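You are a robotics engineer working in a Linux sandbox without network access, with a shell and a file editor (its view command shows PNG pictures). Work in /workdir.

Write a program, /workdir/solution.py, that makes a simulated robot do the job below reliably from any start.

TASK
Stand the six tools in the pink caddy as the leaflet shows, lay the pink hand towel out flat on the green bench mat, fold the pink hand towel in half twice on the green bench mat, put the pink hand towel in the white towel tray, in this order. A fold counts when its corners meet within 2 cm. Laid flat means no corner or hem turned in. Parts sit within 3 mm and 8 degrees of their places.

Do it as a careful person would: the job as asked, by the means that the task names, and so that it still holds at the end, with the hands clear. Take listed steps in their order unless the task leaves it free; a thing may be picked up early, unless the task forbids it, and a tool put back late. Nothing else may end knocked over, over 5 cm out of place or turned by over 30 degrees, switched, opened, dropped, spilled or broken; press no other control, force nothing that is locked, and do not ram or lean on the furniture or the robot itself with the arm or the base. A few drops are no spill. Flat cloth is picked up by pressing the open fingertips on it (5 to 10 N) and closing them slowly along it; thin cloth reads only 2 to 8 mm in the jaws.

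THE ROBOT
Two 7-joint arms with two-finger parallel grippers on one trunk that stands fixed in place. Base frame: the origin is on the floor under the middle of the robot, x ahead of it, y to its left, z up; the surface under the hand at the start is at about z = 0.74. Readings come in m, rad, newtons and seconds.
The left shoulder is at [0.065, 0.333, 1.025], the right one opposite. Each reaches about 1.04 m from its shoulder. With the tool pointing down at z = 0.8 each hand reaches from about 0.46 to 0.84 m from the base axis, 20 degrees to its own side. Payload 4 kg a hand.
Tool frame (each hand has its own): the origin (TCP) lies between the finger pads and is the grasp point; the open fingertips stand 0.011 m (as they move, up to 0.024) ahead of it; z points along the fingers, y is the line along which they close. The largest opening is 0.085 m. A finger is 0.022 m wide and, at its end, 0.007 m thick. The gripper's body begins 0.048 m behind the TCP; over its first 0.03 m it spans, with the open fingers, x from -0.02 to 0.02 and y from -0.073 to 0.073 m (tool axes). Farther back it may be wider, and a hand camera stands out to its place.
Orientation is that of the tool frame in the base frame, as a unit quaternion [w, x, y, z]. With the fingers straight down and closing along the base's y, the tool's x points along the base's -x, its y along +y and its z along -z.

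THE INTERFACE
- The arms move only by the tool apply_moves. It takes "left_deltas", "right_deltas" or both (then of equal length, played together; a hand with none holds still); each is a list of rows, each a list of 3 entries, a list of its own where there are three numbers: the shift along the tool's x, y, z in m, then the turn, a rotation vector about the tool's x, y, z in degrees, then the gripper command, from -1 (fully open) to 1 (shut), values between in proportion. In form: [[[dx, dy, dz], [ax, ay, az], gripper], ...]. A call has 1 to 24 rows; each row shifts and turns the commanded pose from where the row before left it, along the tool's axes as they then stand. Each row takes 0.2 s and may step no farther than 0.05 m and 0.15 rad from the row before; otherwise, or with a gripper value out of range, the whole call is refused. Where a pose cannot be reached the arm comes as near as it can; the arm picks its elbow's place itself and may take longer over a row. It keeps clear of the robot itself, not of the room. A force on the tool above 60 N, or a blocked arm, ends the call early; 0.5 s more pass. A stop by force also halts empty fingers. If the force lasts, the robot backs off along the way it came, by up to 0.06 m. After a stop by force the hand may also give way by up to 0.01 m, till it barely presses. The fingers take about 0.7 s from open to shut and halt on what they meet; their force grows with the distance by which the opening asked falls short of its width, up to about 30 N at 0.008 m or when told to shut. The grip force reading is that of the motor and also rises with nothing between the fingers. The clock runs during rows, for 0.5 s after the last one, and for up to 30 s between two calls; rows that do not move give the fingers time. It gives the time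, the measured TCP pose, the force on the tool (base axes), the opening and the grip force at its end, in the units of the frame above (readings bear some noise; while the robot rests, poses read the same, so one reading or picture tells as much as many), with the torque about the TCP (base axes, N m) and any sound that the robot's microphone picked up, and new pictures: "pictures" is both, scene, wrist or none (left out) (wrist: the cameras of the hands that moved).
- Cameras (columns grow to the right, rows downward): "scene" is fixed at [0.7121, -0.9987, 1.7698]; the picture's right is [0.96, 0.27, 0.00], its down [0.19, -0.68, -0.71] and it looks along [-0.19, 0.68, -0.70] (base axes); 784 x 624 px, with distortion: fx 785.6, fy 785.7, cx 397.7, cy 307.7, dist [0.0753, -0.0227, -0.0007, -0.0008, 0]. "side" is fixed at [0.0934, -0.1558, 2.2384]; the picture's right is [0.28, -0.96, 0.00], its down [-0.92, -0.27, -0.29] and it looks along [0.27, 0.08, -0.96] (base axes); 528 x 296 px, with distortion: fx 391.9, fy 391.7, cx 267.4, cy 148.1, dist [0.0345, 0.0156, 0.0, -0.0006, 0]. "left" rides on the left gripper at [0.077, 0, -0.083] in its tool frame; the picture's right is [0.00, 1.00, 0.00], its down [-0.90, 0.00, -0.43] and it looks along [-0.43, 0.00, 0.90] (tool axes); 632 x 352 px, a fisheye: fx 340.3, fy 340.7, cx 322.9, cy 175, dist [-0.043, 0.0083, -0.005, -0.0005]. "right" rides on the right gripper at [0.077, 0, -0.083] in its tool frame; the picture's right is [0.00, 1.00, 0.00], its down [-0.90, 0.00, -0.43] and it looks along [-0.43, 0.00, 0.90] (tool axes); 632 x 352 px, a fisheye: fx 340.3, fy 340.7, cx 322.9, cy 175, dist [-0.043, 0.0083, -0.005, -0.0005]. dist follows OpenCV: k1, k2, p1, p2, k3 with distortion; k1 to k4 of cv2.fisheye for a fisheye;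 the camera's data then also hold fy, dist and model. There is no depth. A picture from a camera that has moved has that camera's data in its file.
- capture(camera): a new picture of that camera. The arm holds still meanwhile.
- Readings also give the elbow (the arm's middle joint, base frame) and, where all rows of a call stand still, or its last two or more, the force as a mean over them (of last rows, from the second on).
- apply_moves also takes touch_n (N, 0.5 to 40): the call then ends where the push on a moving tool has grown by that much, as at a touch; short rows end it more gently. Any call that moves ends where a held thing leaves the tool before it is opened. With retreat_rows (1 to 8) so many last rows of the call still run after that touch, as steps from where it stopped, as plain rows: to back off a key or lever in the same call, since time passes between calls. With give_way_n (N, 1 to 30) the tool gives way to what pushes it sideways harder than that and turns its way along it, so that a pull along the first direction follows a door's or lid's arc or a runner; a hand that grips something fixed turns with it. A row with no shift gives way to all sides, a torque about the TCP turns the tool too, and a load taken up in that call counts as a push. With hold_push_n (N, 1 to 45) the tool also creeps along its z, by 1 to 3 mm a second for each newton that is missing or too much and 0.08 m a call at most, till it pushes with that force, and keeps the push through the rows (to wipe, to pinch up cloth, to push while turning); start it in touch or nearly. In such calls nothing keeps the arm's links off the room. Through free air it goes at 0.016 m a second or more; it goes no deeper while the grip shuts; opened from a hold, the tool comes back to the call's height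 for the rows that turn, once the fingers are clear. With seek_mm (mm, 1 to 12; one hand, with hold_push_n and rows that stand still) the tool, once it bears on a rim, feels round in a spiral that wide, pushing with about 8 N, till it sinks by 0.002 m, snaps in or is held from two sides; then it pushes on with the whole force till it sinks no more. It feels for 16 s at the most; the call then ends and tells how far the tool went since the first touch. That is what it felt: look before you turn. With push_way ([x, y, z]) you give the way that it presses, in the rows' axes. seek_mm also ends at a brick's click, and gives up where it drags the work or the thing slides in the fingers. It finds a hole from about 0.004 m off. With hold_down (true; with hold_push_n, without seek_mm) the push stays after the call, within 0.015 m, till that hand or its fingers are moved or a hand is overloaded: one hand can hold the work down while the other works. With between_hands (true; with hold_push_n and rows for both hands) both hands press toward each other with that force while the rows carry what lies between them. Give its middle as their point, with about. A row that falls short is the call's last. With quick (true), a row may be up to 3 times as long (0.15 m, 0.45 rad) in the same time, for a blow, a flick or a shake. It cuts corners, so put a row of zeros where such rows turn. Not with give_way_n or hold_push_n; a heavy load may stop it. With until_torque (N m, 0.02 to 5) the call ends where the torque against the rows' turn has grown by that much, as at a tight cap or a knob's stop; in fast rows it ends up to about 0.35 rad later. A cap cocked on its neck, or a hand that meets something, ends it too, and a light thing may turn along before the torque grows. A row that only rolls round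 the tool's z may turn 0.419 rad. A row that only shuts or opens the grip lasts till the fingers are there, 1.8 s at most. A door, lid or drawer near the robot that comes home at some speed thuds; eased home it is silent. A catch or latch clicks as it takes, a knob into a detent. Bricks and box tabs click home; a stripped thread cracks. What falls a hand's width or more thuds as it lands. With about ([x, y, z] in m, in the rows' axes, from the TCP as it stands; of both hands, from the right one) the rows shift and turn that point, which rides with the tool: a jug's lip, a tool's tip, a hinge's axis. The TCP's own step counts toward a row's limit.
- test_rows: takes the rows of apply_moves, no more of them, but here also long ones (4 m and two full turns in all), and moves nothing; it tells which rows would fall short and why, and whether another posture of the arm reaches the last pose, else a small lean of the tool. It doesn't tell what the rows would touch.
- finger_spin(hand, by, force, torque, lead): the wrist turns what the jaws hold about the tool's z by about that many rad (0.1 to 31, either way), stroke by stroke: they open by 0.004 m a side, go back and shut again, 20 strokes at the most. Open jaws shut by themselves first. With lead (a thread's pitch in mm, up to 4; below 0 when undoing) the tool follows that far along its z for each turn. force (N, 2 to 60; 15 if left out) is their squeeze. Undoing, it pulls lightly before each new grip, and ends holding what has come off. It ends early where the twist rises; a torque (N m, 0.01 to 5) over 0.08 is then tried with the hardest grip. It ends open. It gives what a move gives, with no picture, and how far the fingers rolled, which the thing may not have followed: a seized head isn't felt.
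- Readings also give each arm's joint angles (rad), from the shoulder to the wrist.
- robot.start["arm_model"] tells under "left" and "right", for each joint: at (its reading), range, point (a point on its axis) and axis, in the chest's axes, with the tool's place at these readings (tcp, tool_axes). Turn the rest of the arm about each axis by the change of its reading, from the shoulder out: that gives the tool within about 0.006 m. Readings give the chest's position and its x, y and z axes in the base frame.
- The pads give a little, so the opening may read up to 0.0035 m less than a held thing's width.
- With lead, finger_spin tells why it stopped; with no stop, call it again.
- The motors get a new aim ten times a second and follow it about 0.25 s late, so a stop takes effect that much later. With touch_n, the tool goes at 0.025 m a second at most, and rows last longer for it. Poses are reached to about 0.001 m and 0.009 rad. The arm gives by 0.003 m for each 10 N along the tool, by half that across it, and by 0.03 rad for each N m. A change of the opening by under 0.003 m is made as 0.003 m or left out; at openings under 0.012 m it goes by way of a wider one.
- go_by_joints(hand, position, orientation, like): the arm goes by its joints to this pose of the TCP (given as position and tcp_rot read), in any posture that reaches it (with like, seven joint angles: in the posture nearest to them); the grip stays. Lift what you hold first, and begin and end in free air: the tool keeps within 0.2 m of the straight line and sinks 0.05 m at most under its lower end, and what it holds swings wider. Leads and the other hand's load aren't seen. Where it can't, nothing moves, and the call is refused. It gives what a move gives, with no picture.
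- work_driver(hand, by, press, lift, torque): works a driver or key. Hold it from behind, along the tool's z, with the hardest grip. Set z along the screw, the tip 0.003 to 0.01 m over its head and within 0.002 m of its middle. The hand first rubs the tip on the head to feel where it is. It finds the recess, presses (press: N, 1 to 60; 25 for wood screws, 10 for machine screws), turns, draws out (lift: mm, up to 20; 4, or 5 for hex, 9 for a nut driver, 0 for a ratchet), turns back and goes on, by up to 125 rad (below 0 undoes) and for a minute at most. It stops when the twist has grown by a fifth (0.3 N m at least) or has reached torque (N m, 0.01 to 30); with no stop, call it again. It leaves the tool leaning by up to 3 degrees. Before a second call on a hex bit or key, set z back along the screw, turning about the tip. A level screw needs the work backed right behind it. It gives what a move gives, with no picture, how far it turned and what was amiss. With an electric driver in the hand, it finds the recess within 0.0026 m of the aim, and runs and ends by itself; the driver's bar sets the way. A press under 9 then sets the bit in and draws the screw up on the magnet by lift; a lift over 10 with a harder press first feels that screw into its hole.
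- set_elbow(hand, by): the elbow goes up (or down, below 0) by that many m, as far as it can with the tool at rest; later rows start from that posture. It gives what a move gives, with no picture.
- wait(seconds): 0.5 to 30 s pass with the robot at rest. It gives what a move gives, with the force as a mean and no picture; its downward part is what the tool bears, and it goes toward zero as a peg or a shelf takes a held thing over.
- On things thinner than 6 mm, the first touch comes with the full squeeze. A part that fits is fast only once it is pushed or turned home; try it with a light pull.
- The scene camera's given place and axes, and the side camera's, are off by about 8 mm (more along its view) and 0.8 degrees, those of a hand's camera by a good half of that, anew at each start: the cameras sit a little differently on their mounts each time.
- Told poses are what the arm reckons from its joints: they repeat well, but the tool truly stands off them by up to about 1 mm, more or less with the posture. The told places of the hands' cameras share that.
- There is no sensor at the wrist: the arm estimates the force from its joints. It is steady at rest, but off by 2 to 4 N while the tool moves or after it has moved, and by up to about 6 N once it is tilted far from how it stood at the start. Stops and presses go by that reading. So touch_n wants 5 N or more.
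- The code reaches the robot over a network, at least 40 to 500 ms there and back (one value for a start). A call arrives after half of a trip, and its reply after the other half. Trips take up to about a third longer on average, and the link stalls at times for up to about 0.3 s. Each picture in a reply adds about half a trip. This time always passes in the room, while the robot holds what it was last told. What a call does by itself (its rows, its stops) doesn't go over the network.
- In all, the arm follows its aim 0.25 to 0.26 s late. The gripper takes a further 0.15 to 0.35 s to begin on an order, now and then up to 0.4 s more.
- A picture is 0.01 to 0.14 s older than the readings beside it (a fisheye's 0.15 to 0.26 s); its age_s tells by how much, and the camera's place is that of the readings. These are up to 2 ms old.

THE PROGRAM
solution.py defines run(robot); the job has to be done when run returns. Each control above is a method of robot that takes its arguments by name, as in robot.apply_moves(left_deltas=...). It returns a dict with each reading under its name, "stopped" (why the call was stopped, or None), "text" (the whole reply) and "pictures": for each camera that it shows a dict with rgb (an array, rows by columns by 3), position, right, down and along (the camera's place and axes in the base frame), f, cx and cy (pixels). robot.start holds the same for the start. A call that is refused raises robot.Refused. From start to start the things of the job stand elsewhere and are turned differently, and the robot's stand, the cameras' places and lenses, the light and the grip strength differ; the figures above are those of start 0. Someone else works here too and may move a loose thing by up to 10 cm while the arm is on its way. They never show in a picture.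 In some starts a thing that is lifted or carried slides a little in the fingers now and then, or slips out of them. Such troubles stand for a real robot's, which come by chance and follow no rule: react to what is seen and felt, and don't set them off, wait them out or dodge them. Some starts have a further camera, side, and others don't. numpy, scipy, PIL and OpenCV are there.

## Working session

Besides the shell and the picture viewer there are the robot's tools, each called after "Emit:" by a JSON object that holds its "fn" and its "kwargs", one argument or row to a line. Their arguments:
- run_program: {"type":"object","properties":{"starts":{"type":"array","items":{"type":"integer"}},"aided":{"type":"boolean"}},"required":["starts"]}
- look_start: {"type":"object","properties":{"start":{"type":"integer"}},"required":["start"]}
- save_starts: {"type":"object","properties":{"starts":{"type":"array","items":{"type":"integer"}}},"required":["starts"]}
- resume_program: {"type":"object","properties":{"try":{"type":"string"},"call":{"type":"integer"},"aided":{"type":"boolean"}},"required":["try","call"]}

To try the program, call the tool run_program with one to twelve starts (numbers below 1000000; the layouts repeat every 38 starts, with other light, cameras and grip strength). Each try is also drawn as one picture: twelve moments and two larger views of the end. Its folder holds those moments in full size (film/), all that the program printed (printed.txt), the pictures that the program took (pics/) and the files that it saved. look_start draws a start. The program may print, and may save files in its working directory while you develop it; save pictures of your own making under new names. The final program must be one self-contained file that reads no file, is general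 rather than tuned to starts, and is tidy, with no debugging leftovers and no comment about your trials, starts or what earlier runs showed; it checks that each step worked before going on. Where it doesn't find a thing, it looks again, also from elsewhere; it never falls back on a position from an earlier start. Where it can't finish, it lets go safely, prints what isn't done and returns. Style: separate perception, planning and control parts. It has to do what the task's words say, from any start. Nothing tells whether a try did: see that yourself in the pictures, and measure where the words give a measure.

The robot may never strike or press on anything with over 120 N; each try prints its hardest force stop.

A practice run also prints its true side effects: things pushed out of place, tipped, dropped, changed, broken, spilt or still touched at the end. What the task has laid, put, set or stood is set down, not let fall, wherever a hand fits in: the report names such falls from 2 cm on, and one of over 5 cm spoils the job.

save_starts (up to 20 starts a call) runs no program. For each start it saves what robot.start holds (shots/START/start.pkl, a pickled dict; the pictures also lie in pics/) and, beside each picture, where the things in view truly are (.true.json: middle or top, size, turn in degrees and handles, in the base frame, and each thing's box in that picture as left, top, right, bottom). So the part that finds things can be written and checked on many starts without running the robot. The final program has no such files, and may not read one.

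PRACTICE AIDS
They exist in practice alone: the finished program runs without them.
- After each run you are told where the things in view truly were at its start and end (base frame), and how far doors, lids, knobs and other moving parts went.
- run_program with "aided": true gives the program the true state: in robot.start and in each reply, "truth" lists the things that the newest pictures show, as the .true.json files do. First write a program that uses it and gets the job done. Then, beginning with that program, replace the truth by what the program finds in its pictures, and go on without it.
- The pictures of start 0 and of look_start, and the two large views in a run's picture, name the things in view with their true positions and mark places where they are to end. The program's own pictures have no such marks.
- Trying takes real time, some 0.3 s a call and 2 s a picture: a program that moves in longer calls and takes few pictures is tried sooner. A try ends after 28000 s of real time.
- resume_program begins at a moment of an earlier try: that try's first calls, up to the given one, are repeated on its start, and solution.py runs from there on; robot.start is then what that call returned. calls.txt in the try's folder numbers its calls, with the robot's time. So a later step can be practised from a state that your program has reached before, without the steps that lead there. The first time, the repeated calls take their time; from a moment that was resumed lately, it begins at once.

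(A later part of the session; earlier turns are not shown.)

```bash
cd /workdir; cat src/d_kin.py src/d_plan.py
```

```text
# ======================================================================================
# Planning
# ======================================================================================

class ArmModel:
    """Kinematics of one arm, from the model that the robot tells at the start."""

    def __init__(self, start, hand):
        model, chest = start["arm_model"][hand], np.array(start["chest position"])
        self.home = np.array(model["at"])
        self.limits = np.array(model["range"])
        self.points = np.array(model["point"]) + chest
        self.axes = unit(model["axis"])
        self.cross = [np.cross(np.eye(3), axis) for axis in self.axes]
        u, _, v = np.linalg.svd(np.array(model["tool_axes"]).T)
        self.tool = Pose(np.array(model["tcp"]) + chest, u @ v)
        self.shoulder = self.points[1]
        self.mirror = -np.sign(self.axes[0][2])

    def forward(self, q):
        """The tool's pose, and each joint's place and axis."""
        R, t = np.eye(3), np.zeros(3)
        points, axes = np.zeros((7, 3)), np.zeros((7, 3))
        for i, (angle, K) in enumerate(zip(q - self.home, self.cross)):
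            points[i], axes[i] = R @ self.points[i] + t, R @ self.axes[i]
            R = R + R @ (math.sin(angle) * K + (1 - math.cos(angle)) * K @ K)
            t = points[i] - R @ self.points[i]
        return Pose(t, R) @ self.tool, points, axes

    def refine(self, pose, q, locked=()):
        """Joint angles near q that reach the pose, or None."""
        q = np.array(q, float)
        for _ in range(25):
            now, points, axes = self.forward(q)
            error = np.r_[pose.p - now.p, 0.3 * now.R @ now.turn_to(pose)]
            if np.linalg.norm(error) < 5e-4:
                return q
            J = np.vstack([np.cross(axes, now.p - points).T, 0.3 * axes.T])
            J[:, list(locked)] = 0
            step = J.T @ np.linalg.solve(J @ J.T + 1e-4 * np.eye(6), error)
            q += step * min(1.0, 0.6 / (np.abs(step).max() + 1e-9))
        return None

    def posture(self, pose, swing=0.0):
        """The elbow-up posture for a pose (swing above 0 moves the elbow inward), or None."""
        wrist = pose.p - TCP_TO_WRIST * pose.R[:, 2] - self.shoulder
        span = np.linalg.norm(wrist)
        if not 0.245 < span < UPPER_ARM + FOREARM - 0.004:
            return None
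        bend = math.acos((span ** 2 - UPPER_ARM ** 2 - FOREARM ** 2) / (2 * UPPER_ARM * FOREARM))
        lean = math.acos(wrist[2] / span) - math.asin(FOREARM * math.sin(bend) / span)
        q = np.array([-self.mirror * math.atan2(wrist[1], wrist[0]), lean, swing, bend, 0.0,
                      max(0.4, math.pi - lean - bend), 0.0])
        now, _, axes = self.forward(q)
        x_now, x_goal = now.R[:, 0], pose.R[:, 0]
        q[6] = math.atan2(np.cross(x_now, x_goal) @ axes[6], x_now @ x_goal)
        q = self.refine(pose, q, locked=[2])
        if q is None:
            return None
        q[[4, 6]] = wrap(q[[4, 6]], 2 * math.pi)
        return q if self.joint_margin(q) > 0.03 else None

    def within_reach(self, pose):
        """The pose, drawn level toward the shoulder as far as the arm's length demands."""
        wrist = pose.p - TCP_TO_WRIST * pose.R[:, 2] - self.shoulder
        room = math.sqrt(max((UPPER_ARM + FOREARM - 0.012) ** 2 - wrist[2] ** 2, 0.0))
        return pose.shifted(unit(wrist * [1, 1, 0]) * min(0.0, room - np.linalg.norm(wrist[:2])))

    def balls(self, q):
        """Centres and radii of balls that cover the arm down to the gripper."""
        tool, points, _ = self.forward(q)
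        knots = np.array([points[1], points[3], points[5], tool.to_world([0, 0, -0.2])])
        along = np.linspace(0, 3, 19)
        centres = np.stack([np.interp(along, range(4), knots[:, k]) for k in range(3)], axis=1)
        return centres, np.interp(along, [0, 0.3, 0.7, 1, 1.3, 1.7, 2, 2.5, 3],
                                  [0.075, 0.055, 0.055, 0.075, 0.052, 0.05, 0.068, 0.052, 0.047])

    def joint_margin(self, q):
        return float(np.minimum(q - self.limits[:, 0], self.limits[:, 1] - q).min())

    def follow(self, q, poses):
        """The postures that the arm takes along straight moves through the poses, or None."""
        postures, now = [], self.forward(q)[0]
        for goal in poses:
            count = steps_between(now, goal, 0.06, 0.3)
            for i in range(count):
                q = self.refine(now.toward(goal, (i + 1) / count), q)
                if q is None or self.joint_margin(q) < 0.03:
                    return None
                postures.append(q)
            now = goal
        return postures


def steps_between(a, b, shift, turn):
    return max(1, math.ceil(np.linalg.norm(b.p - a.p) / shift), math.ceil(np.linalg.norm(a.turn_to(b)) / turn))



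# ---------------------------------------------------------------- keeping clear

AMPLE = 0.03
CEILING = BENCH_Z + CADDY_FLOOR + max(tool.height for tool in TOOLS) + 0.025
ORIGIN = Pose(np.zeros(3))


def lowest(load, pose):
    """The height of the lowest point of a load (shapes with their poses in the hand's frame)."""
    return min((pose @ place).to_world(shape.wireframe)[:, 2].min() for shape, place in load.items())


def gap_between(shape, pose, other, other_pose):
    """The least distance between two things, up to AMPLE."""
    relative = other_pose.inverse() @ pose
    points = relative.to_world(shape.wireframe)
    low, high = other.wireframe.min(axis=0) - 0.05, other.wireframe.max(axis=0) + 0.05
    points = points[((points > low) & (points < high)).all(axis=1)]
    if not len(points):
        return AMPLE
    return min(AMPLE, other.gaps(points).min(), shape.gaps(relative.to_local(other.wireframe)).min())


class Surroundings:
    """What one arm has to keep clear of: things, furniture and the other arm."""

    def __init__(self, arm, things, other_arm=None, other_joints=None):
        self.arm, self.mat, self.things = arm, things[MAT], without(things)
        self.other_balls = other_arm and other_arm.balls(other_joints)
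        self.other_hand = other_arm and other_arm.forward(other_joints)[0]

    def fixed_gap(self, points, radii=0.0):
        return min((FURNITURE.gaps(self.mat.to_local(points)) - radii).min(), (ROBOT_STAND.gaps(points) - radii).min())

    def gap(self, pose, load, q=None, ignore=()):
        """The least distance from the hand and its load, and with q from the arm, to anything."""
        gaps = [AMPLE]
        for shape, place in load.items():
            gaps.append(self.fixed_gap((pose @ place).to_world(shape.wireframe)))
            gaps += [gap_between(shape, pose @ place, *thing) for thing in self.things.items() if thing[0] not in ignore]
            if self.other_hand:
                gaps.append(gap_between(shape, pose @ place, gripper(FULL_OPENING), self.other_hand))
        if q is not None:
            centres, radii = self.arm.balls(q)
            gaps.append(self.fixed_gap(centres[4:], radii[4:]))
            if self.other_balls:
                gaps.append(gap_of_balls((centres, radii), self.other_balls))
        return min(gaps)

    def leaflet_gap(self, pose, load):
        return min(LEAFLET_SPACE.gaps(self.mat.to_local((pose @ place).to_world(shape.wireframe))).min()
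                   for shape, place in load.items())

    def ascent(self, pose, load, extra=0.0):
        """Poses that lead from this one up to where the hand and its load pass over everything."""
        rise = CEILING + extra - lowest(load, pose)
        heights = np.linspace(0, rise, math.ceil(rise / 0.025) + 1)[1:] if rise > 0.005 else []
        return [self.arm.within_reach(pose.raised(height)) for height in heights]


def gap_of_balls(first, second):
    distances = np.linalg.norm(first[0][:, None] - second[0][None], axis=-1)
    return (distances - first[1][:, None] - second[1][None]).min()


@dataclass
class Route:
    """Straight moves up, a swing of the joints (or a straight move) to above the goal, straight moves down."""
    up: list
    over: Pose
    posture: np.ndarray
    down: list
    gap: float
    straight: bool


def plan_route(around, start, q, goal, load):
    """The clearest way from the start, with the joints at q, to the goal; None if there is none."""
    arm, best = around.arm, None
    for swing, extra in itertools.product((0.0, 0.5, -0.5), (0.0, 0.04, 0.1)):
        up, down = around.ascent(start, load, extra), ([goal] + around.ascent(goal, load, extra))[::-1]
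        lifted, posture = [q] + (arm.follow(q, up) or []), arm.posture(down[0], swing)
        if posture is None or arm.follow(posture, down[1:]) is None:
            continue
        count = math.ceil(np.abs(posture - lifted[-1]).max() / 0.15) + 2
        gap = AMPLE
        for q_now in np.linspace(lifted[-1], posture, count)[1:]:
            pose = arm.forward(q_now)[0]
            gap = min(gap, around.gap(pose, load, q_now), lowest(load, pose) - BENCH_Z - 0.05,
                      max(around.leaflet_gap(pose, load), 0.0) + 0.008)
        if best is None or gap > best.gap + 0.003:
            best = Route(up, down[0], posture, down[1:], gap, np.abs(posture - lifted[-1]).max() < 0.25)
        if gap > 0.012:
            break
    return best


def plan_journey(around, start, q, goal, load):
    """A clear route to the goal, or two by way of the open air over the mat; else None."""
    def clear(route):
        return route is not None and route.gap > 0.002

    direct = plan_route(around, start, q, goal, load)
    if clear(direct):
        return [direct]
    side = np.sign(around.arm.shoulder[1])
    for y, x, share in itertools.product((0.2, 0.05), (-0.05, 0.05), (0.0, 1.0)):
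        stop = Pose(around.mat.p + [x, side * y, 0.3], start.toward(goal, share).R)
        first = plan_route(around, start, q, stop, load)
        second = plan_route(around, first.over, first.posture, goal, load) if clear(first) else None
        if clear(second):
            return [first, second]
    return None


def plan_look(around, target, yaw, height, pitch=0.0):
    """A hand pose from which its camera sees the target from so high, clear of the fingers."""
    load = {gripper(FULL_OPENING): ORIGIN}
    toward_middle = unit(around.mat.p + [-0.1, 0.1, 0] - at_height(target, BENCH_Z))
    for retreat, lean in itertools.product((0.0, 0.04, 0.08, 0.14, 0.22), (0, 10, -10, 20)):
        R = hand_axes(yaw, pitch + lean)
        ray = R @ rot("y", -17) @ UP
        pose = Pose(at_height(target, BENCH_Z) + ray * height / ray[2] - R @ CAMERA_ON_HAND + retreat * toward_middle, R)
        pose = pose.raised(max(0.0, CEILING - lowest(load, pose)))
        q = around.arm.posture(pose)
        if q is not None and around.arm.joint_margin(q) > 0.1 and q[3] > 0.3:
            if min(around.gap(pose, load, q), around.leaflet_gap(pose, load) + 0.01) > 0.02:
                return pose
    return None


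# ---------------------------------------------------------------- gripping and standing tools

PLAY, PAD_LENGTH = 0.014, 0.025
BEST_MERIT = 0.02


@dataclass
class Grip:
    """The hand's turn and pitch against a tool, and how far from its foot the fingertips end."""
    turn: float
    pitch: float
    height: float

    def span(self, tool, length):
        """How far the tool reaches along the fingers' line, over that length from the fingertips up."""
        pieces = [solid for solid in tool.solids if solid.z1 > self.height and solid.z0 < self.height + length]
        return np.concatenate([solid.corners[:, :2] @ hand_axes(self.turn)[:2, 1] for solid in pieces])

    def width(self, tool):
        return np.ptp(self.span(tool, PAD_LENGTH))

    def opening(self, tool):
        """The opening with which the fingers come and go."""
        return np.ptp(self.span(tool, tool.height)) + PLAY

    def on(self, tool, pose):
        """The hand's pose for this grip on the tool."""
        R, span, width = hand_axes(self.turn, self.pitch), self.span(tool, PAD_LENGTH), self.width(tool)
        tips = np.array([[x, y, fingertip_reach(width)] for x in (-0.011, 0.011) for y in (-width / 2, width / 2)])
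        hand = pose @ Pose(R[:, 1] * (span.max() + span.min()) / 2 + UP * (self.height - (tips @ R[2]).min()), R)
        return hand.raised(max(0.0, BENCH_Z + 0.001 - hand.to_world(tips)[:, 2].min()))


def approach_merit(around, pose, opening, plumb, watched, carried=None):
    """How good it is to come down to this pose: room on the way, and a free view of the watched points.

    The last stretch, as long as plumb, has to be straight down. None if the pose will not do.
    """
    arm, hand = around.arm, gripper(opening)
    q = arm.posture(pose)
    if q is None or arm.joint_margin(q) < 0.12 or pose.R[2, 2] > -0.25:
        return None
    if np.linalg.norm(arm.within_reach(pose.raised(plumb)).p[:2] - pose.p[:2]) > 1e-4:
        return None
    low_things = [shape for shape in around.things if not isinstance(shape, Tool)]
    behind_fingers = pose.to_world(hand.wireframe[hand.wireframe[:, 2] < -0.02])
    gap = around.gap(pose, {hand: ORIGIN}, q, ignore=low_things)
    if min([gap, behind_fingers[:, 2].min() - BENCH_Z - 0.003]
           + [gap_between(hand, pose, shape, around.things[shape]) for shape in low_things]) < 0.0015:
        return None
    load = {hand: ORIGIN, **(carried or {})}
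    way = around.ascent(pose, load, 0.01)
    gap = min([gap] + [around.gap(step, load, ignore=low_things) for step in way[:5]])
    if gap < 0.0015 or arm.follow(q, way) is None:
        return None
    seen = in_sight(watched, pose.raised(plumb).to_world(CAMERA_ON_HAND), without(around.things, *low_things)).mean()
    return min(gap, 0.012) + 0.008 * seen + 0.2 * min(around.leaflet_gap(pose, {hand: ORIGIN}), 0.0)


def picking_merit(around, tool, pose, grip):
    body = pose.to_world(np.outer(np.linspace(0.4, 1.0, 6), UP * tool.height))
    return approach_merit(around, grip.on(tool, pose), grip.opening(tool), 0.03, body)


def seat_in_caddy(tool, caddy, turn):
    return socket(tool, CADDY, caddy) @ Pose(np.zeros(3), rot("z", turn))


def seating_merit(around, tool, held, opening, turn):
    seat = seat_in_caddy(tool, around.things[CADDY], turn)
    rim = socket(tool, CADDY, around.things[CADDY]).to_world(at_height(tool.hole, SOCKET_DEPTH))
    return approach_merit(around, seat @ held.inverse(), opening, CADDY.height, rim, {tool: held})


def plan_seating(around, tool, pose, tried=()):
    """The grip that serves best both to pick the tool and to stand it in the caddy, and its turn there."""
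    best, most = None, -np.inf
    height = tool.grip_height if stands(pose) else tool.lying_height or tool.grip_height
    for tilt in range(0 if stands(pose) else 40 if tool.lying_height else 32, 65, 8):
        if most > 2 * BEST_MERIT - 0.0004 * tilt - 0.002:
            break
        seatings = {}
        flats = tool.flats if stands(pose) else [tool.lying_flat]
        for flat, side, pitch in itertools.product(flats, (0, 180), {tilt, -tilt}):
            grip = Grip(flat + side, pitch, height)
            held = grip.on(tool, pose).inverse() @ pose
            picking = picking_merit(around, tool, pose, grip)
            for turn in range(0, 360, tool.symmetry) if picking is not None else ():
                key = ((grip.turn + turn) % 360, pitch)
                if key not in seatings:
                    seatings[key] = seating_merit(around, tool, held, grip.opening(tool), turn)
                if seatings[key] is not None and (grip, turn) not in tried:
                    twist = abs(wrap(seat_in_caddy(tool, around.things[CADDY], turn).yaw - pose.yaw)) * stands(pose)
                    merit = picking + seatings[key] - 0.0004 * tilt - 0.00001 * twist
                    if merit > most:
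                        best, most = (grip, turn), merit
    return best


def free_spots(things, count):
    """Places on the mat and beside it that are farthest from all things, the freest first."""
    chart = Chart(things[MAT].p[:2] + [-0.13, -0.1], things[MAT].p[:2] + [0.12, 0.5], 0.01)
    room = np.min([off_footprint(shape, pose, chart.xy) if stands(pose)
                   else np.linalg.norm(chart.xy - pose.to_world(UP * shape.height / 2)[:2], axis=-1) - shape.height / 2
                   for shape, pose in without(things).items()], axis=0)
    spots = []
    while len(spots) < count and room.max() > 0.03:
        spots.append(chart.xy[np.unravel_index(room.argmax(), room.shape)])
        room[np.linalg.norm(chart.xy - spots[-1], axis=-1) < 0.06] = 0
    return spots


def plan_relay(around, tool, pose):
    """For a tool that cannot go to the caddy from where it is: a grip, and a better place to set it down."""
    if stands(pose):
        grips = [Grip(flat + side, sign * tilt, tool.grip_height) for tilt in (0, 16, 32)
                 for flat in tool.flats for side in (0, 180) for sign in (1, -1)]
    else:
        grips = [Grip(tool.lying_flat + side, sign * tilt, 0.2 * tool.height) for tilt in (90, 100, 80, 110, 70, 120)
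                 for side in (0, 180) for sign in (1, -1)]
    merits = [picking_merit(around, tool, pose, grip) for grip in grips]
    grips = [grip for grip, merit in sorted(((g, m) for g, m in zip(grips, merits) if m is not None),
                                            key=lambda pair: -round(pair[1], 3))][:3]
    for spot in free_spots({**around.things, MAT: around.mat}, 6) if grips else ():
        toward_robot = heading(around.arm.shoulder[:2] - spot)
        for turn in (0, 30, -30, 60, -60, 90, -90, 120, -120):
            bearing = toward_robot + turn
            rest = (upright(spot, BENCH_Z, bearing) if stands(pose)
                    else lying(tool, spot - direction(bearing) * tool.height / 2, bearing))
            if min(gap_between(tool, rest, *thing) for thing in around.things.items()) < 0.012:
                continue
            grip = next((grip for grip in grips if picking_merit(around, tool, rest, grip) is not None), None)
            if grip and plan_seating(around, tool, rest):
                return grip, rest
    return None
```

```bash
cd /workdir; cat src/e_rig.py src/e_tools.py; cat dev/x17.py dev/res.py dev/hooks.py dev/skip.py dev/film.py dev/var.py dev/build.sh
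```

```text
# ======================================================================================
# Control
# ======================================================================================


class Rig:
    """The robot's readings, moves and cameras."""

    def __init__(self, robot):
        self.robot, self.readings = robot, robot.start
        self.arms = {hand: ArmModel(robot.start, hand) for hand in HANDS}
        self.opening = {hand: self.width(hand) if self.width(hand) > 0.03 else 0.0 for hand in HANDS}
        self.aims = {hand: self.pose(hand) for hand in HANDS}
        self.mount_errors, self.greys = {}, {}

    def pose(self, hand):
        w, x, y, z = self.readings[f"{hand}_tcp_rot"]
        return Pose(self.readings[f"{hand}_position"], Rotation.from_quat([x, y, z, w]).as_matrix())

    def joints(self, hand):
        return np.array(self.readings[f"{hand}_joint angles"])

    def width(self, hand):
        return self.readings[f"{hand}_gripper_width"]

    def force(self, hand):
        return np.array(self.readings[f"{hand}_contact_force"])

    def view(self, camera, picture):
        view = View(picture, self.mount_errors.get(camera), self.greys.get(camera))
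        self.greys.setdefault(camera, view.grey)
        if camera in HANDS:
            fingers = gripper(self.width(camera)).solids[:6]
            view.blank_out(fingers, self.pose(camera), 3 if camera in self.mount_errors else 16)
        return view

    def look(self, camera):
        return self.view(camera, self.robot.capture(camera=camera)["pictures"][camera])

    def call(self, control, **arguments):
        """Runs one of the robot's controls. True if it ran to its end."""
        try:
            self.readings = getattr(self.robot, control)(**arguments)
        except self.robot.Refused as refusal:
            raise Setback(f"a move was refused: {refusal}")
        for hand, aim in self.aims.items():
            now = self.pose(hand)
            if self.readings["stopped"] or np.linalg.norm(aim.p - now.p) + 0.1 * np.linalg.norm(aim.turn_to(now)) > 0.004:
                self.aims[hand] = now
        return not self.readings["stopped"]

    def glide(self, paths, opening=None, step=0.035, rows=1, rest=0, **guards):
        """Moves the hands straight from pose to pose, the fingers going evenly to the opening.

        Each stretch takes at least so many rows; rest rows follow. True if nothing stopped it.
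        """
        trail = {hand: [self.aims[hand]] for hand in paths}
        for goals in zip(*paths.values()):
            starts = [trail[hand][-1] for hand in paths]
            count = max([rows] + [steps_between(a, b, step, 0.14) for a, b in zip(starts, goals)])
            for hand, a, b in zip(paths, starts, goals):
                trail[hand] += [a.toward(b, (k + 1) / count) for k in range(count)]
        widths = {}
        for hand, poses in trail.items():
            last = self.opening[hand] if opening is None else opening
            widths[hand] = np.r_[np.linspace(self.opening[hand], last, len(poses)), [last] * rest]
            poses += poses[-1:] * rest
        return all(self.play({hand: (trail[hand][k:k + 25], widths[hand][k + 1:k + 25]) for hand in paths}, **guards)
                   for k in range(0, len(poses) - 1, 24))

    def play(self, moves, **guards):
        """One call of apply_moves: for each hand its poses, and the openings from the second pose on."""
        rows = {}
        for hand, (poses, widths) in moves.items():
            grips = np.clip(1 - 2 * widths / FULL_OPENING, -1, 1).tolist()
            rows[f"{hand}_deltas"] = [[a.to_local(b.p).tolist(), np.degrees(a.turn_to(b)).tolist(), grip]
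                                      for a, b, grip in zip(poses, poses[1:], grips)]
            self.aims[hand], self.opening[hand] = poses[-1], widths[-1]
        return self.call("apply_moves", **rows, **guards)

    def set_fingers(self, hands, opening, rows=1, rest=1, **guards):
        return self.glide({hand: [self.aims[hand]] for hand in hands}, opening, rows=rows, rest=rest, **guards)

    def swing(self, hand, pose, posture):
        x, y, z, w = Rotation.from_matrix(pose.R).as_quat().tolist()
        self.aims[hand] = pose
        return self.call("go_by_joints", hand=hand, position=pose.p.tolist(), orientation=[w, x, y, z],
                         like=posture.tolist())


def other(hand):
    return HANDS[1 - HANDS.index(hand)]


class Bench:
    """What is known of the things on the bench, and moves that keep clear of them."""

    def __init__(self, rig):
        self.rig, self.things, self.held = rig, {}, {hand: {} for hand in HANDS}

    def around(self, hand, *ignored):
        things = {shape: pose for shape, pose in self.things.items() if shape not in ignored}
        return Surroundings(self.rig.arms[hand], things, self.rig.arms[other(hand)], self.rig.joints(other(hand)))

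    def load(self, hand):
        return {gripper(max(self.rig.opening[hand], self.rig.width(hand))): ORIGIN, **self.held[hand]}

    def travel(self, hand, goal):
        """Takes the hand to a pose by way of the free air above the things."""
        rig = self.rig
        routes = plan_journey(self.around(hand), rig.pose(hand), rig.joints(hand), goal, self.load(hand))
        if routes is None:
            raise NoWay(f"the {hand} hand has no clear way")
        for route in routes:
            if route.straight:
                arrived = rig.glide({hand: route.up + [route.over] + route.down})
            else:
                arrived = ((not route.up or rig.glide({hand: route.up})) and rig.swing(hand, route.over, route.posture)
                           and (not route.down or rig.glide({hand: route.down})))
            if not arrived:
                break
        if np.linalg.norm(rig.pose(hand).p - goal.p) > 0.01:
            raise Setback(f"the {hand} hand was stopped on its way")

    def rise(self, hand):
        way = self.around(hand).ascent(self.rig.pose(hand), self.load(hand))
        if way:
            self.rig.glide({hand: way})

    def look_at(self, hand, target, yaw, height, pitch=0.0):
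        """A view of the target, or None where the hand cannot get to such a place."""
        pose = plan_look(self.around(hand), target, yaw, height, pitch)
        if pose is None:
            return None
        if not self.held[hand] and self.rig.opening[hand] < FULL_OPENING:
            self.rise(hand)
            self.rig.set_fingers([hand], FULL_OPENING, rest=0)
        try:
            self.travel(hand, pose)
        except NoWay:
            return None
        return self.rig.look(hand)

    def look_round(self, hand, target, yaws, height):
        views = [self.look_at(hand, target, yaw, height) for yaw in yaws]
        return [view for view in views if view is not None]

    def park(self, hand):
        """Takes the hand up and to its own side."""
        side = 1 if hand == "left" else -1
        for x, y in itertools.product((-0.08, 0.0, 0.08), (0.33, 0.25)):
            pose = Pose(self.things[MAT].p + [x, side * y, 0.3], hand_axes(180, 10))
            pose = self.rig.arms[hand].within_reach(pose)
            if self.rig.arms[hand].posture(pose) is not None:
                return self.travel(hand, pose)

    def search(self, hand, finder, targets, what):
        """Looks from one place after another till the finder finds its thing in the view."""
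        for target, yaw in targets:
            view = self.look_at(hand, target, yaw, 0.42, 12)
            found = None if view is None else finder(view)
            if found is not None:
                return found
        raise Setback(f"the {what} was not found")

    def find_mat(self):
        """Finds the mat, which also places the furniture, and the towel that lies on it."""
        rig = self.rig
        views = [rig.view(camera, picture) for camera, picture in rig.robot.start["pictures"].items()]
        mat = find_mat(views)
        for hand in HANDS if mat is None else ():
            rig.glide({hand: [rig.pose(hand).raised(0.06) @ Pose(np.zeros(3), rot("y", 15))]})
            views += [rig.look(hand), rig.look("scene")]
            mat = find_mat(views)
        if mat is None:
            raise Setback("the mat was not found")
        self.things[MAT] = mat
        outline = towel_outline(views, mat, BENCH_Z + 0.015)
        if outline is not None:
            self.things.update([heap_of(outline)])


# ---------------------------------------------------------------- filling the caddy


class CaddyJob:
    """Stands the tools in the caddy, with the left hand."""

    hand = "left"

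    def __init__(self, bench):
        self.bench, self.rig, self.things = bench, bench.rig, bench.things
        self.seated, self.grip_width, self.opening, self.picked_at, self.gripped = [], 0.0, 0.0, None, None

    # Finding the things

    def places_to_look(self):
        mat = self.things[MAT].p
        return [(mat + [x, y, 0], yaw) for x, y, yaw in
                [(0, 0.33, 180), (-0.1, 0.33, 90), (0.1, 0.33, 150), (-0.1, 0.1, 180), (0, 0.48, 90), (0.05, -0.1, 180)]]

    def find_holders(self):
        def both(view):
            found = {shape: find_holder(shape, [view], without(self.things, *TOOLS) | {MAT: self.things[MAT]})
                     for shape in missing}
            self.things.update({shape: pose for shape, pose in found.items() if pose is not None})
            missing[:] = [shape for shape, pose in found.items() if pose is None]
            return None if missing else True

        missing = [CADDY, BOARD]
        self.bench.search(self.hand, both, self.places_to_look(), "caddy or the board")
        self.things.update({tool: socket(tool, CADDY, self.things[CADDY]) for tool in self.seated})

    def calibrate(self):
        """Finds how the hand's camera sits, from views of the caddy from three sides."""
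        for height in (0.25, 0.29):
            views = self.bench.look_round(self.hand, self.things[CADDY].p, (180, 100, 20), height)
            error, poses, fit = calibrate(views, self.things, [CADDY, MAT])
            if len(views) > 1 and fit.share > 0.5:
                self.rig.mount_errors[self.hand] = error
                self.things.update(poses)
                return
            self.find_holders()
        raise Setback("the hand's camera could not be set against the caddy")

    def find_tools(self):
        """Finds the board and all tools that are not yet in the caddy."""
        missing = [tool for tool in TOOLS if tool not in self.seated]
        for tool in missing:
            self.things.pop(tool, None)
        middles = [self.things[BOARD].p, self.things[CADDY].p] + [place for place, _ in self.places_to_look()[:4]]
        for k, middle in enumerate(middles):
            views = self.bench.look_round(self.hand, middle, (20, 100, 180)[::1 if k % 2 == 0 else -1], 0.33)
            if k == 0:
                board = find_holder(BOARD, views, self.things)
                self.things[BOARD] = self.things[BOARD] if board is None else board
            for tool in list(missing):
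                pose = find_tool(tool, views, self.things)
                if pose is not None:
                    self.things[tool] = pose
                    missing.remove(tool)
            if not missing:
                return
        raise Setback(f"the {missing[0].name} was not found")

    def still_there(self, shape, view, exact=True):
        """Checks in the view that a thing has not been moved, and refines its place where the view allows."""
        hand = self.rig.pose(self.hand)
        things = self.things | {tool: hand @ held for tool, held in self.bench.held[self.hand].items()}
        pose, fit = track(shape, self.things[shape], [view], things, leeway=(0.002, 0.002, 0.02))
        if fit.expected < 30:
            return True
        if exact and fit.share > 0.4:
            self.things[shape] = pose
        if shape in TOOLS and likeness(shape, self.things[shape].p[None], pose.R[:, 2], [view])[0] > 0.4:
            return True
        return fit.share > (0.25 if exact else 0.08)

    # Handling one tool

    def pick(self, tool, grip):
        bench, rig, hand = self.bench, self.rig, self.hand
        goal, width, self.opening = grip.on(tool, self.things[tool]), grip.width(tool), grip.opening(tool)
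        view = bench.look_at(hand, self.things[tool].to_world(UP * tool.height / 2), wrap(goal.yaw + 180), 0.27)
        loose = [BOARD] + [shape for shape in TOOLS if shape not in self.seated]
        if view is not None and not all(self.still_there(shape, view, shape is tool) for shape in loose):
            raise Setback("something has been moved")
        goal = grip.on(tool, self.things[tool])
        top = self.things[tool].to_world(tool.wireframe)[:, 2].max()
        above = top + 0.012 - lowest({gripper(self.opening): ORIGIN}, goal)
        rig.set_fingers([hand], self.opening, rest=0)
        bench.travel(hand, rig.arms[hand].within_reach(goal.raised(above)))
        if not self.still_there(tool, rig.look(hand)):
            raise Setback(f"the {tool.name} has been moved")
        goal = grip.on(tool, self.things[tool])
        rig.glide({hand: [rig.arms[hand].within_reach(goal.raised(above)), goal]}, step=0.005, touch_n=9)
        if rig.pose(hand).p[2] - goal.p[2] > 0.003:
            raise Setback(f"the fingers met something above the {tool.name}")
        rig.set_fingers([hand], max(0.0, width - 0.01), rows=5, rest=2)
        if not width - tool.squash < rig.width(hand) < width + 0.0015 or rig.width(hand) < 0.0005:
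            rig.set_fingers([hand], self.opening)
            bench.rise(hand)
            raise Setback(f"the {tool.name} is not rightly between the pads")
        self.picked_at = pose = self.things.pop(tool)
        bench.held[hand][tool] = Pose(rig.pose(hand).p, goal.R).inverse() @ pose.shifted(
            goal.R[:, 1] * (goal.R[:, 1] @ (rig.pose(hand).p - goal.p)))
        self.grip_width, self.gripped = rig.width(hand), bench.held[hand][tool]
        rig.glide({hand: [rig.pose(hand).raised(0.03)]}, step=0.012)

    def look_at_load(self, tool, tipped):
        """Checks that the tool is still in the hand, and finds how it sits there. Gives the view."""
        if self.rig.width(self.hand) < self.grip_width - 0.002:
            raise Setback(f"the {tool.name} has slipped out")
        view = self.rig.look(self.hand)
        self.bench.held[self.hand][tool] = find_held(tool, self.gripped, self.rig.pose(self.hand), view, tipped) or self.gripped
        return view

    def release(self, tool):
        bench, rig, hand = self.bench, self.rig, self.hand
        self.things[tool] = rig.pose(hand) @ bench.held[hand].pop(tool)
        rig.set_fingers([hand], self.opening, rows=3)
        bench.rise(hand)

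    def foot_height(self, tool):
        """How high the held tool's foot is above the floor of the sockets."""
        return (self.rig.pose(self.hand) @ self.bench.held[self.hand][tool]).p[2] - BENCH_Z - CADDY_FLOOR
< truncated lines 309-386 >
...         trouble = None
                if not self.is_seated(tool):
                    self.move_on(tool, tried)
                if self.is_seated(tool):
                    return self.seated.append(tool)
            except Setback as setback:
                trouble = setback
        raise trouble or Setback(f"the {tool.name} did not get to its socket")

    def put_back(self):
        """Sets what is still in the hand down where it came from."""
        held = self.bench.held[self.hand]
        if self.rig.width(self.hand) < self.grip_width - 0.002:
            held.clear()
        for tool in list(held):
            self.set_down(tool, self.picked_at)

    def start_afresh(self):
        self.put_back()
        self.bench.rise(self.hand)
        self.find_holders()
        self.find_tools()

    def run(self):
        self.bench.park(other(self.hand))
        self.find_holders()
        self.calibrate()
        self.find_tools()
        for tool in TOOLS:
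            self.stand(tool)
def slide_round(job, sheet, middle, turn, hand="right", z=0.0):
    rig = job.rig; kk = sheet.toward(job.ways[0]); outward = heading(sheet.edges[kk]) - 90
    for yaw, t in itertools.product((90, -90), (turn, turn - 360 * np.sign(turn))):
        pose = by_fingertips(at_height(sheet.middle, BENCH_Z + 0.014 + z), hand_axes(outward + yaw), FULL_OPENING)
        path = [by_fingertips(at_height(sheet.middle + s * (middle - sheet.middle), BENCH_Z + 0.014 + z), hand_axes(outward + yaw + s * t), FULL_OPENING) for s in np.linspace(0, 1, 7)]
        q = rig.arms[hand].posture(pose); qs = None if q is None else rig.arms[hand].follow(q, path)
        if qs is not None and min(rig.arms[hand].joint_margin(x) for x in qs) > 0.1 and abs(t) < 200: break
    else: log("VERDICT no twist"); return sheet
    holds = {hand: Hold(Pinch(outward, {0: sheet.middle}, 0, 4, FULL_OPENING), pose, pose.R, pose.R, 0)}
    job.approach(holds)
    rig.glide({hand: [pose.raised(0.02)]}, step=0.02); rig.glide({hand: [pose.raised(-0.004)]}, step=0.004, touch_n=8)
    dz = rig.aims[hand].p[2] - pose.p[2]
    rig.glide({hand: [p.raised(dz) for p in path[1:]]}, step=0.012, hold_push_n=6)
    job.lift_off(holds); job.ways = [w + t for w in job.ways]
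    offs("twisted", job.ways[1]); rig.robot.capture(camera="scene")
    return job.look(middle, "right" if middle[1] < -0.15 else "left")
def cross_rim(job, sheet, middle, lean, hand="right", zs=(0.06, 0.07, 0.07, 0.065, 0.052, 0.038, 0.028)):
    rig = job.rig; hem, opn = job.ways
    k = sheet.toward(opn + 180); way = heading(sheet.edges[k]) - 90
    point = sheet.corners[k] + sheet.edges[k] / 2 - 0.022 * direction(way)
    axis = at_height(direction(way - 90), 0.0); log("VERDICT lean", lean, "way", round(way))
    inside = off_footprint(TRAY, job.things[TRAY], point[None])[0] < 0
    for flip in (90, -90):
        R = hand_axes(way + flip); pose = by_fingertips(at_height(point, BENCH_Z + 0.006 + 0.004 * inside), rot(axis, -11) @ R, 0.06)
        end = middle + 0.038 * direction(way); D = (end - point) @ direction(way)
        back = np.array([D, min(D - 0.01, 0.15), 0.1, 0.07, 0.045, 0.02, 0.0]); leans = lean * np.array([0.5, 1, 1, 1, 1, 0.7, 0.2])
        pts = [point] + [end - b * direction(way) for b in back[1:]]
        path = [by_fingertips(at_height(p, BENCH_Z + z), rot(axis, l) @ R) for p, z, l in zip(pts, zs, leans)]
        q = rig.arms[hand].posture(pose); qs = None if q is None else rig.arms[hand].follow(q, path)
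        if qs is not None and min(rig.arms[hand].joint_margin(x) for x in qs) > 0.08: break
    else: log("VERDICT no way"); return sheet
    log("z axis", path[2].R[:, 2], "pinch z", pose.R[:, 2])
    holds = {hand: Hold(Pinch(way, {0: point}, 0, 4, 0.06), pose, R, R, 0)}
    job.approach(holds); job.take_hold(holds); offs("pinched", opn)
    for i, p in enumerate(path):
        rig.glide({hand: [p]}, step=0.02); offs(f"p{i}", opn)
        if i in (2, 4): rig.robot.capture(camera="scene")
    job.let_go(holds, Setting(middle, way)); offs("after", opn); rig.robot.capture(camera="scene")
    return job.look(middle, "right")
def run(robot):
    job, sheet = resume_at(robot, 53, 109); tray = job.things[TRAY]
    offs("0", job.ways[1])
    k = sheet.toward(job.ways[1] + 180); now = heading(sheet.edges[k]) - 90
    sheet = slide_round(job, sheet, tray.p[:2] - 0.235 * direction(tray.yaw), wrap(tray.yaw - now))
    sheet = cross_rim(job, sheet, tray.p[:2], 40)

import os as _os, json as _json, glob as _glob
_RUN = int(_os.path.basename(_os.getcwd())[:3])
def resumed(robot, src):
    d = _pk.load(open(src, "rb")); log("keys", "arm_model" in robot.start)
    rig = Rig(robot); bench = Bench(rig)
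    rig.mount_errors["left"], rig.greys["left"] = d["view"][1], d["view"][2]
    shapes = {s.name: s for s in [MAT, TRAY, CADDY, BOARD] + TOOLS}
    for n, P in d["things"].items(): bench.things[shapes[n]] = Pose(*P)
    job = TowelJob(bench); job.place = d["place"]
    return job, Sheet(d["outline"])
def side_look(job, point, way):
    """camera looks at the point from the bearing 'way'"""
    for pitch, out in ((-25, 0.0),):
        R = hand_axes(way + 180, pitch); look = R @ np.array([-0.43, 0, 0.9])
        pose = Pose(at_height(point, BENCH_Z) - look * 0.19 - R @ CAMERA_ON_HAND, R)
        job.rig.set_fingers(["left"], FULL_OPENING, rest=0)
        try: job.bench.travel("left", pose); job.rig.look("left")
        except Setback: pass
def right_cam(job, src):
    job.rig.mount_errors["right"] = _pk.load(open(sorted(_glob.glob(f"/workdir/runs/{src}/d*_calib.pkl"))[1], "rb"))["error"]
def setf(fold, **k):
    log("VERDICT", " ".join(str(v).replace(" ", "") for v in k.values()))
    for a, b in k.items(): setattr(fold, a, b)
def offs(tag, way):
    c = np.array(_T["pink hand towel"]["own_corners"]); o = _ORDER[0] if _ORDER else _ORDER.append(np.argsort(c[:, 2])) or _ORDER[0]
    M = rot("z", way).T; d = (c[o[1:]] - c[o[0]]) @ M.T * 1e3
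    log("OFFS", tag, "A", (c[o[0]] * 1e3).round().astype(int).tolist(), *["%+d,%+d,%+d" % tuple(v.round()) for v in d], "=%.0f" % max(np.linalg.norm(a[:2] - b[:2]) * 1e3 for a in c for b in c), "^%.0f" % (_T["pink hand towel"]["top_z"] * 1e3 - 740))
_ORDER = []
def side_cam(job, point, way, dist=0.27, pitch=-35):
    R = hand_axes(way + 180, pitch); look = R @ np.array([-0.43, 0, 0.9])
    pose = Pose(at_height(point, BENCH_Z) - look * dist - R @ CAMERA_ON_HAND, R)
    job.rig.set_fingers(["left"], FULL_OPENING, rest=0); job.bench.travel("left", pose); job.eye = "right"
import re as _re
_START = int(_os.path.basename(_os.getcwd()).split("start")[1].split("_")[0])
def resume_at(robot, run, call):
    """job and sheet at a look of an earlier try"""
    src = f"{run:03d}_start{_START}"; pk = f"/workdir/runs/{src}/d{call:03d}_towel.pkl"
    job, sheet = resumed(robot, pk); d = _pk.load(open(pk, "rb"))
    right_cam(job, src)
    pic, err, grey, width, pose = d["view"]; job.view = View(pic, err, grey); job.view.src = d["view"]
    ways = []
    for l in open(f"/workdir/runs/{src}/log.txt"):
        if f" #{call} " in l: break
        if "CARRY" in l:
            kind, way = l.split()[-1], float(l.split(" way ")[1].split()[0])
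            ways = [way] if kind == "F1" else ways[:1] + [way] if kind == "F2" else [] if kind == "L1" else ways
    job.ways = ways; log("ways", ways)
    _T.update(d["truth"]); _towel("look")
    return job, sheet


# ---- development logging
import time as _time
_LOG = open("log.txt", "a"); _T = {}; _t0 = _time.time(); _RIG = []
np.set_printoptions(precision=4, suppress=True, linewidth=200)
def log(*a):
    print(f"{_RIG[0].readings['time'] if _RIG else 0:6.1f} {_time.time()-_t0:5.0f}", *a, file=_LOG, flush=True)
def _note(r):
    for x in r.get("truth") or []: _T[x["name"]] = x
_NAMES = {"caddy": "manicure caddy", "parts board": "left manicure caddy parts board"}
def _tr(shape):
    x = _T.get(_NAMES.get(shape.name, shape.name))
    return "" if not x or "centre" not in x else f"TRUE {x['centre']} yaw {x.get('yaw')} tilt {x.get('tilt')} z {x.get('foot_top_z')}"
def _ps(P): return "None" if P is None else f"{P.p} yaw {P.yaw:.1f} z {P.R[:,2].round(3)}"
def _wrap(owner, name, after=None, before=None):
    f = owner[name] if isinstance(owner, dict) else getattr(owner, name)
    def g(*a, **k):
        if before: before(*a, **k)
        r = f(*a, **k)
        if after: after(r, *a, **k)
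        return r
    if isinstance(owner, dict): owner[name] = g
    else: setattr(owner, name, g)
_N = [0]
def _called(r, rig, control, **k):
    L = rig.readings; _note(L); _N[0] += 1
    hands = [h for h in HANDS if h + "_deltas" in k or k.get("hand") == h]
    n = max([len(v) for kk, v in k.items() if kk.endswith("_deltas")] or [0])
    g = {kk: v for kk, v in k.items() if kk in ("touch_n", "hold_push_n", "seek_mm", "quick")}
    extra = [l[:200] for l in L["text"].split("\n") if l and not l.startswith(("left_", "right_", "time", "chest", "left joints", "right joints", "stops so", "hardest"))]
    log(f"  #{_N[0]} {control[:5]} {n or ''} {g or ''}", *[f"| {h[0]} {L[h+'_position']} e={((rig.pose(h).p-rig.aims[h].p)*1e3).round(1)} {np.degrees(rig.aims[h].turn_to(rig.pose(h))).round(1)} F={L[h+'_contact_force']} w={L[h+'_gripper_width']} gf={L[h+'_finger_force']}" for h in hands], (L["stopped"] or "")[:60], [x for x in extra if not x.startswith("stopped in row")] or "")
_wrap(Rig, "call", _called)
def _init(r, rig, robot):
    _RIG[:] = [rig]; _note(robot.start); cap = robot.capture
    def capture(**k):
        x = cap(**k); _note(x); _N[0] += 1; log(f"  #{_N[0]} capture", k["camera"]); return x
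    try: robot.capture = capture
    except Exception as e: log("no capture hook", e)
_wrap(Rig, "__init__", _init)
G = globals()
_QUIET = [0]
def _loud(name, after):
    def before(*a, **k): _QUIET[0] += 1
    def aft(r, *a, **k): _QUIET[0] -= 1; after(r, *a, **k)
    _wrap(G, name, aft, before)
_loud("find_holder", lambda r, sh, *a: log("find", sh.name, _ps(r), _tr(sh)))
_loud("find_tool", lambda r, sh, *a: log("find", sh.name, _ps(r), _tr(sh)))
_wrap(G, "find_mat", lambda r, *a: log("mat", _ps(r)))
_wrap(G, "find_tray", lambda r, *a: log("tray", _ps(r), _T.get("towel tray")))
_wrap(G, "track", lambda r, sh, *a, **k: _QUIET[0] or log("track", sh.name, r[1].met, "/", r[1].expected, (r[1].values * 1000).round(1), _ps(r[0]), _tr(sh)))
_wrap(G, "calibrate", lambda r, *a, **k: log("calibrate", (r[2].values * 1000).round(1), r[2].met, "/", r[2].expected))
def _held(r, tool, held, hand, view, tipped):
    x = _T.get(tool.name) or {}
    def e(P): return None if P is None or not x else ((np.array(x["centre"]) - (hand @ P).to_world(UP * tool.height / 2)) * 1e3).round(1)
    log("INHAND", tool.name, "true-nominal", e(held), "true-fit", e(r), "fit tip", r and np.degrees(held.turn_to(r)).round(0), "tilt", x.get("tilt"), "yaw", x and round(wrap(x["yaw"] - (hand @ held).yaw, tool.symmetry), 1))
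    _dump("held", tool=tool.name, held=(held.p, held.R), hand=(hand.p, hand.R), view=view.src)
_wrap(G, "find_held", _held)
_wrap(G, "plan_seating", lambda r, a, tool, *_: log("plan", tool.name, r))
_wrap(G, "plan_relay", lambda r, a, tool, pose: log("relay", tool.name, r and (r[0], _ps(r[1]))))
_wrap(G, "plan_route", lambda r, *a: (r is None or r.gap < 0.012) and log("route gap", r and r.gap))
def _sb(self, *a): Exception.__init__(self, *a); log("SETBACK", *a)
Setback.__init__ = _sb

import pickle as _pk
def _viewed(r, rig, camera, picture): r.src = (dict(picture), rig.mount_errors.get(camera), rig.greys.get(camera), rig.width(camera) if camera in HANDS else None, (rig.pose(camera).p, rig.pose(camera).R) if camera in HANDS else None)
_wrap(Rig, "view", _viewed)
def _dump(kind, **k):
    with open(f"d{_N[0]:03d}_{kind}.pkl", "wb") as f: _pk.dump(dict(k, truth=dict(_T)), f)

def _towel(tag=""):
    x = _T.get("pink hand towel") or {}
    c = np.array(x.get("own_corners", np.zeros((4, 3))))
    d = lambda i, j: int(round(np.linalg.norm(c[i] - c[j]) * 1e3))
    log("TOWEL", tag, (c * 1000).round().astype(int).tolist(), "sides", [d(i, (i + 1) % 4) for i in range(4)], "diag", [d(0, 2), d(1, 3)], "open", x.get("lies_open"), "top", x.get("top_z"))
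def _looked(r, job, *a, **k):
    s = r; r = s.outline; _towel("look")
    log("SHEET", (s.corners * 1000).round().astype(int).tolist(), "sides", (s.sides * 1000).round(), "dent %.1f" % (s.dent * 1e3), "blunt", (s.bluntness * 1000).round(), "area %.3f" % (area_of(r) / TOWEL_LENGTH / TOWEL_WIDTH))
    _dump("towel", view=job.view.src, outline=r, things={sh.name: (P.p, P.R) for sh, P in job.things.items()}, place=job.place)
_wrap(TowelJob, "look", _looked)
def _carry(job, holds, lay, *a, **k):
    fold = isinstance(lay, Turnover)
    log("CARRY", *[f"{h} {H.pose.p} yaw {wrap(H.pose.yaw+180):.0f} cost {H.cost:.1f}" for h, H in holds.items()], "way", lay.way, "kind", ("F" if fold else "L") + str(next(iter(holds.values())).pinch.layers))
    _dump("carry", holds={h: (H.pose.p, H.pose.R) for h, H in holds.items()})
_wrap(TowelJob, "carry", None, _carry); _wrap(TowelJob, "turn_over", None, _carry)
def _co(r, view, corner, endward, sideward, inset, z):
    x = _T.get("pink hand towel") or {}; c = np.array(x.get("own_corners", np.zeros((4, 3))))[:, :2]
    near = c[np.linalg.norm(c - corner, axis=1) < 0.045]; M = np.array([endward, sideward])
    log("CORNER", None if r is None else (M @ r * 1e3).round(1), "true", ((near - corner) @ M.T * 1e3).round(1).tolist())
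    _dump("corner", view=view.src, args=(corner, endward, sideward, inset, z))
_wrap(G, "corner_offset", _co)
_wrap(G, "calibrate", lambda r, views, things, *a, **k: _dump("calib", views=[v.src for v in views], things={sh.name: (P.p, P.R) for sh, P in things.items()}, error=r[0]))
_wrap(G, "corner_spread", lambda r, *a: log("VERDICT est%.0f" % (r * 1e3)))
_wrap(G, "has_flap", lambda r, *a: r and log("VERDICT flap"))
_wrap(Sheet, "is_folded", lambda r, s, n: r or log("VERDICT notfolded", n))

def _skip(self):
    self.bench.park(other(self.hand)); self.find_holders(); self.calibrate()
    for tool in TOOLS:
        x = _T.get(tool.name)
        if x and not x["tilt"]: self.things[tool] = upright(x["centre"], x["foot_top_z"][0], x["yaw"])
CaddyJob.run = _skip

_glide = Rig.glide; _FILM = [False]
def _g(rig, paths, *a, **k):
    n = len(next(iter(paths.values())))
    if n in (5, 9) and _FILM[0]: _towel("hang")
    r = _glide(rig, paths, *a, **k)
    if n in (4, 9) and _FILM[0]:
        if _FILM[0] > 1: rig.robot.capture(camera="scene")
        _towel("laid")
    return r
Rig.glide = _g
_PICS = 1
def _cf(job, holds, lay, *a): _FILM[0] = (not lay.wipes) * _PICS
def _cf0(r, job, holds, lay, *a): _FILM[0] = 0
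_wrap(TowelJob, "carry", _cf0, _cf); _wrap(TowelJob, "turn_over", _cf0, _cf)
#!/bin/bash
# build.sh [extra dev files...]
cd /workdir; for f in $(cat dev/parts.txt); do cat src/$f.py; done > solution.py
for f in "$@"; do cat dev/$f.py >> solution.py; done
python3 -m py_compile solution.py && wc -l solution.py
```

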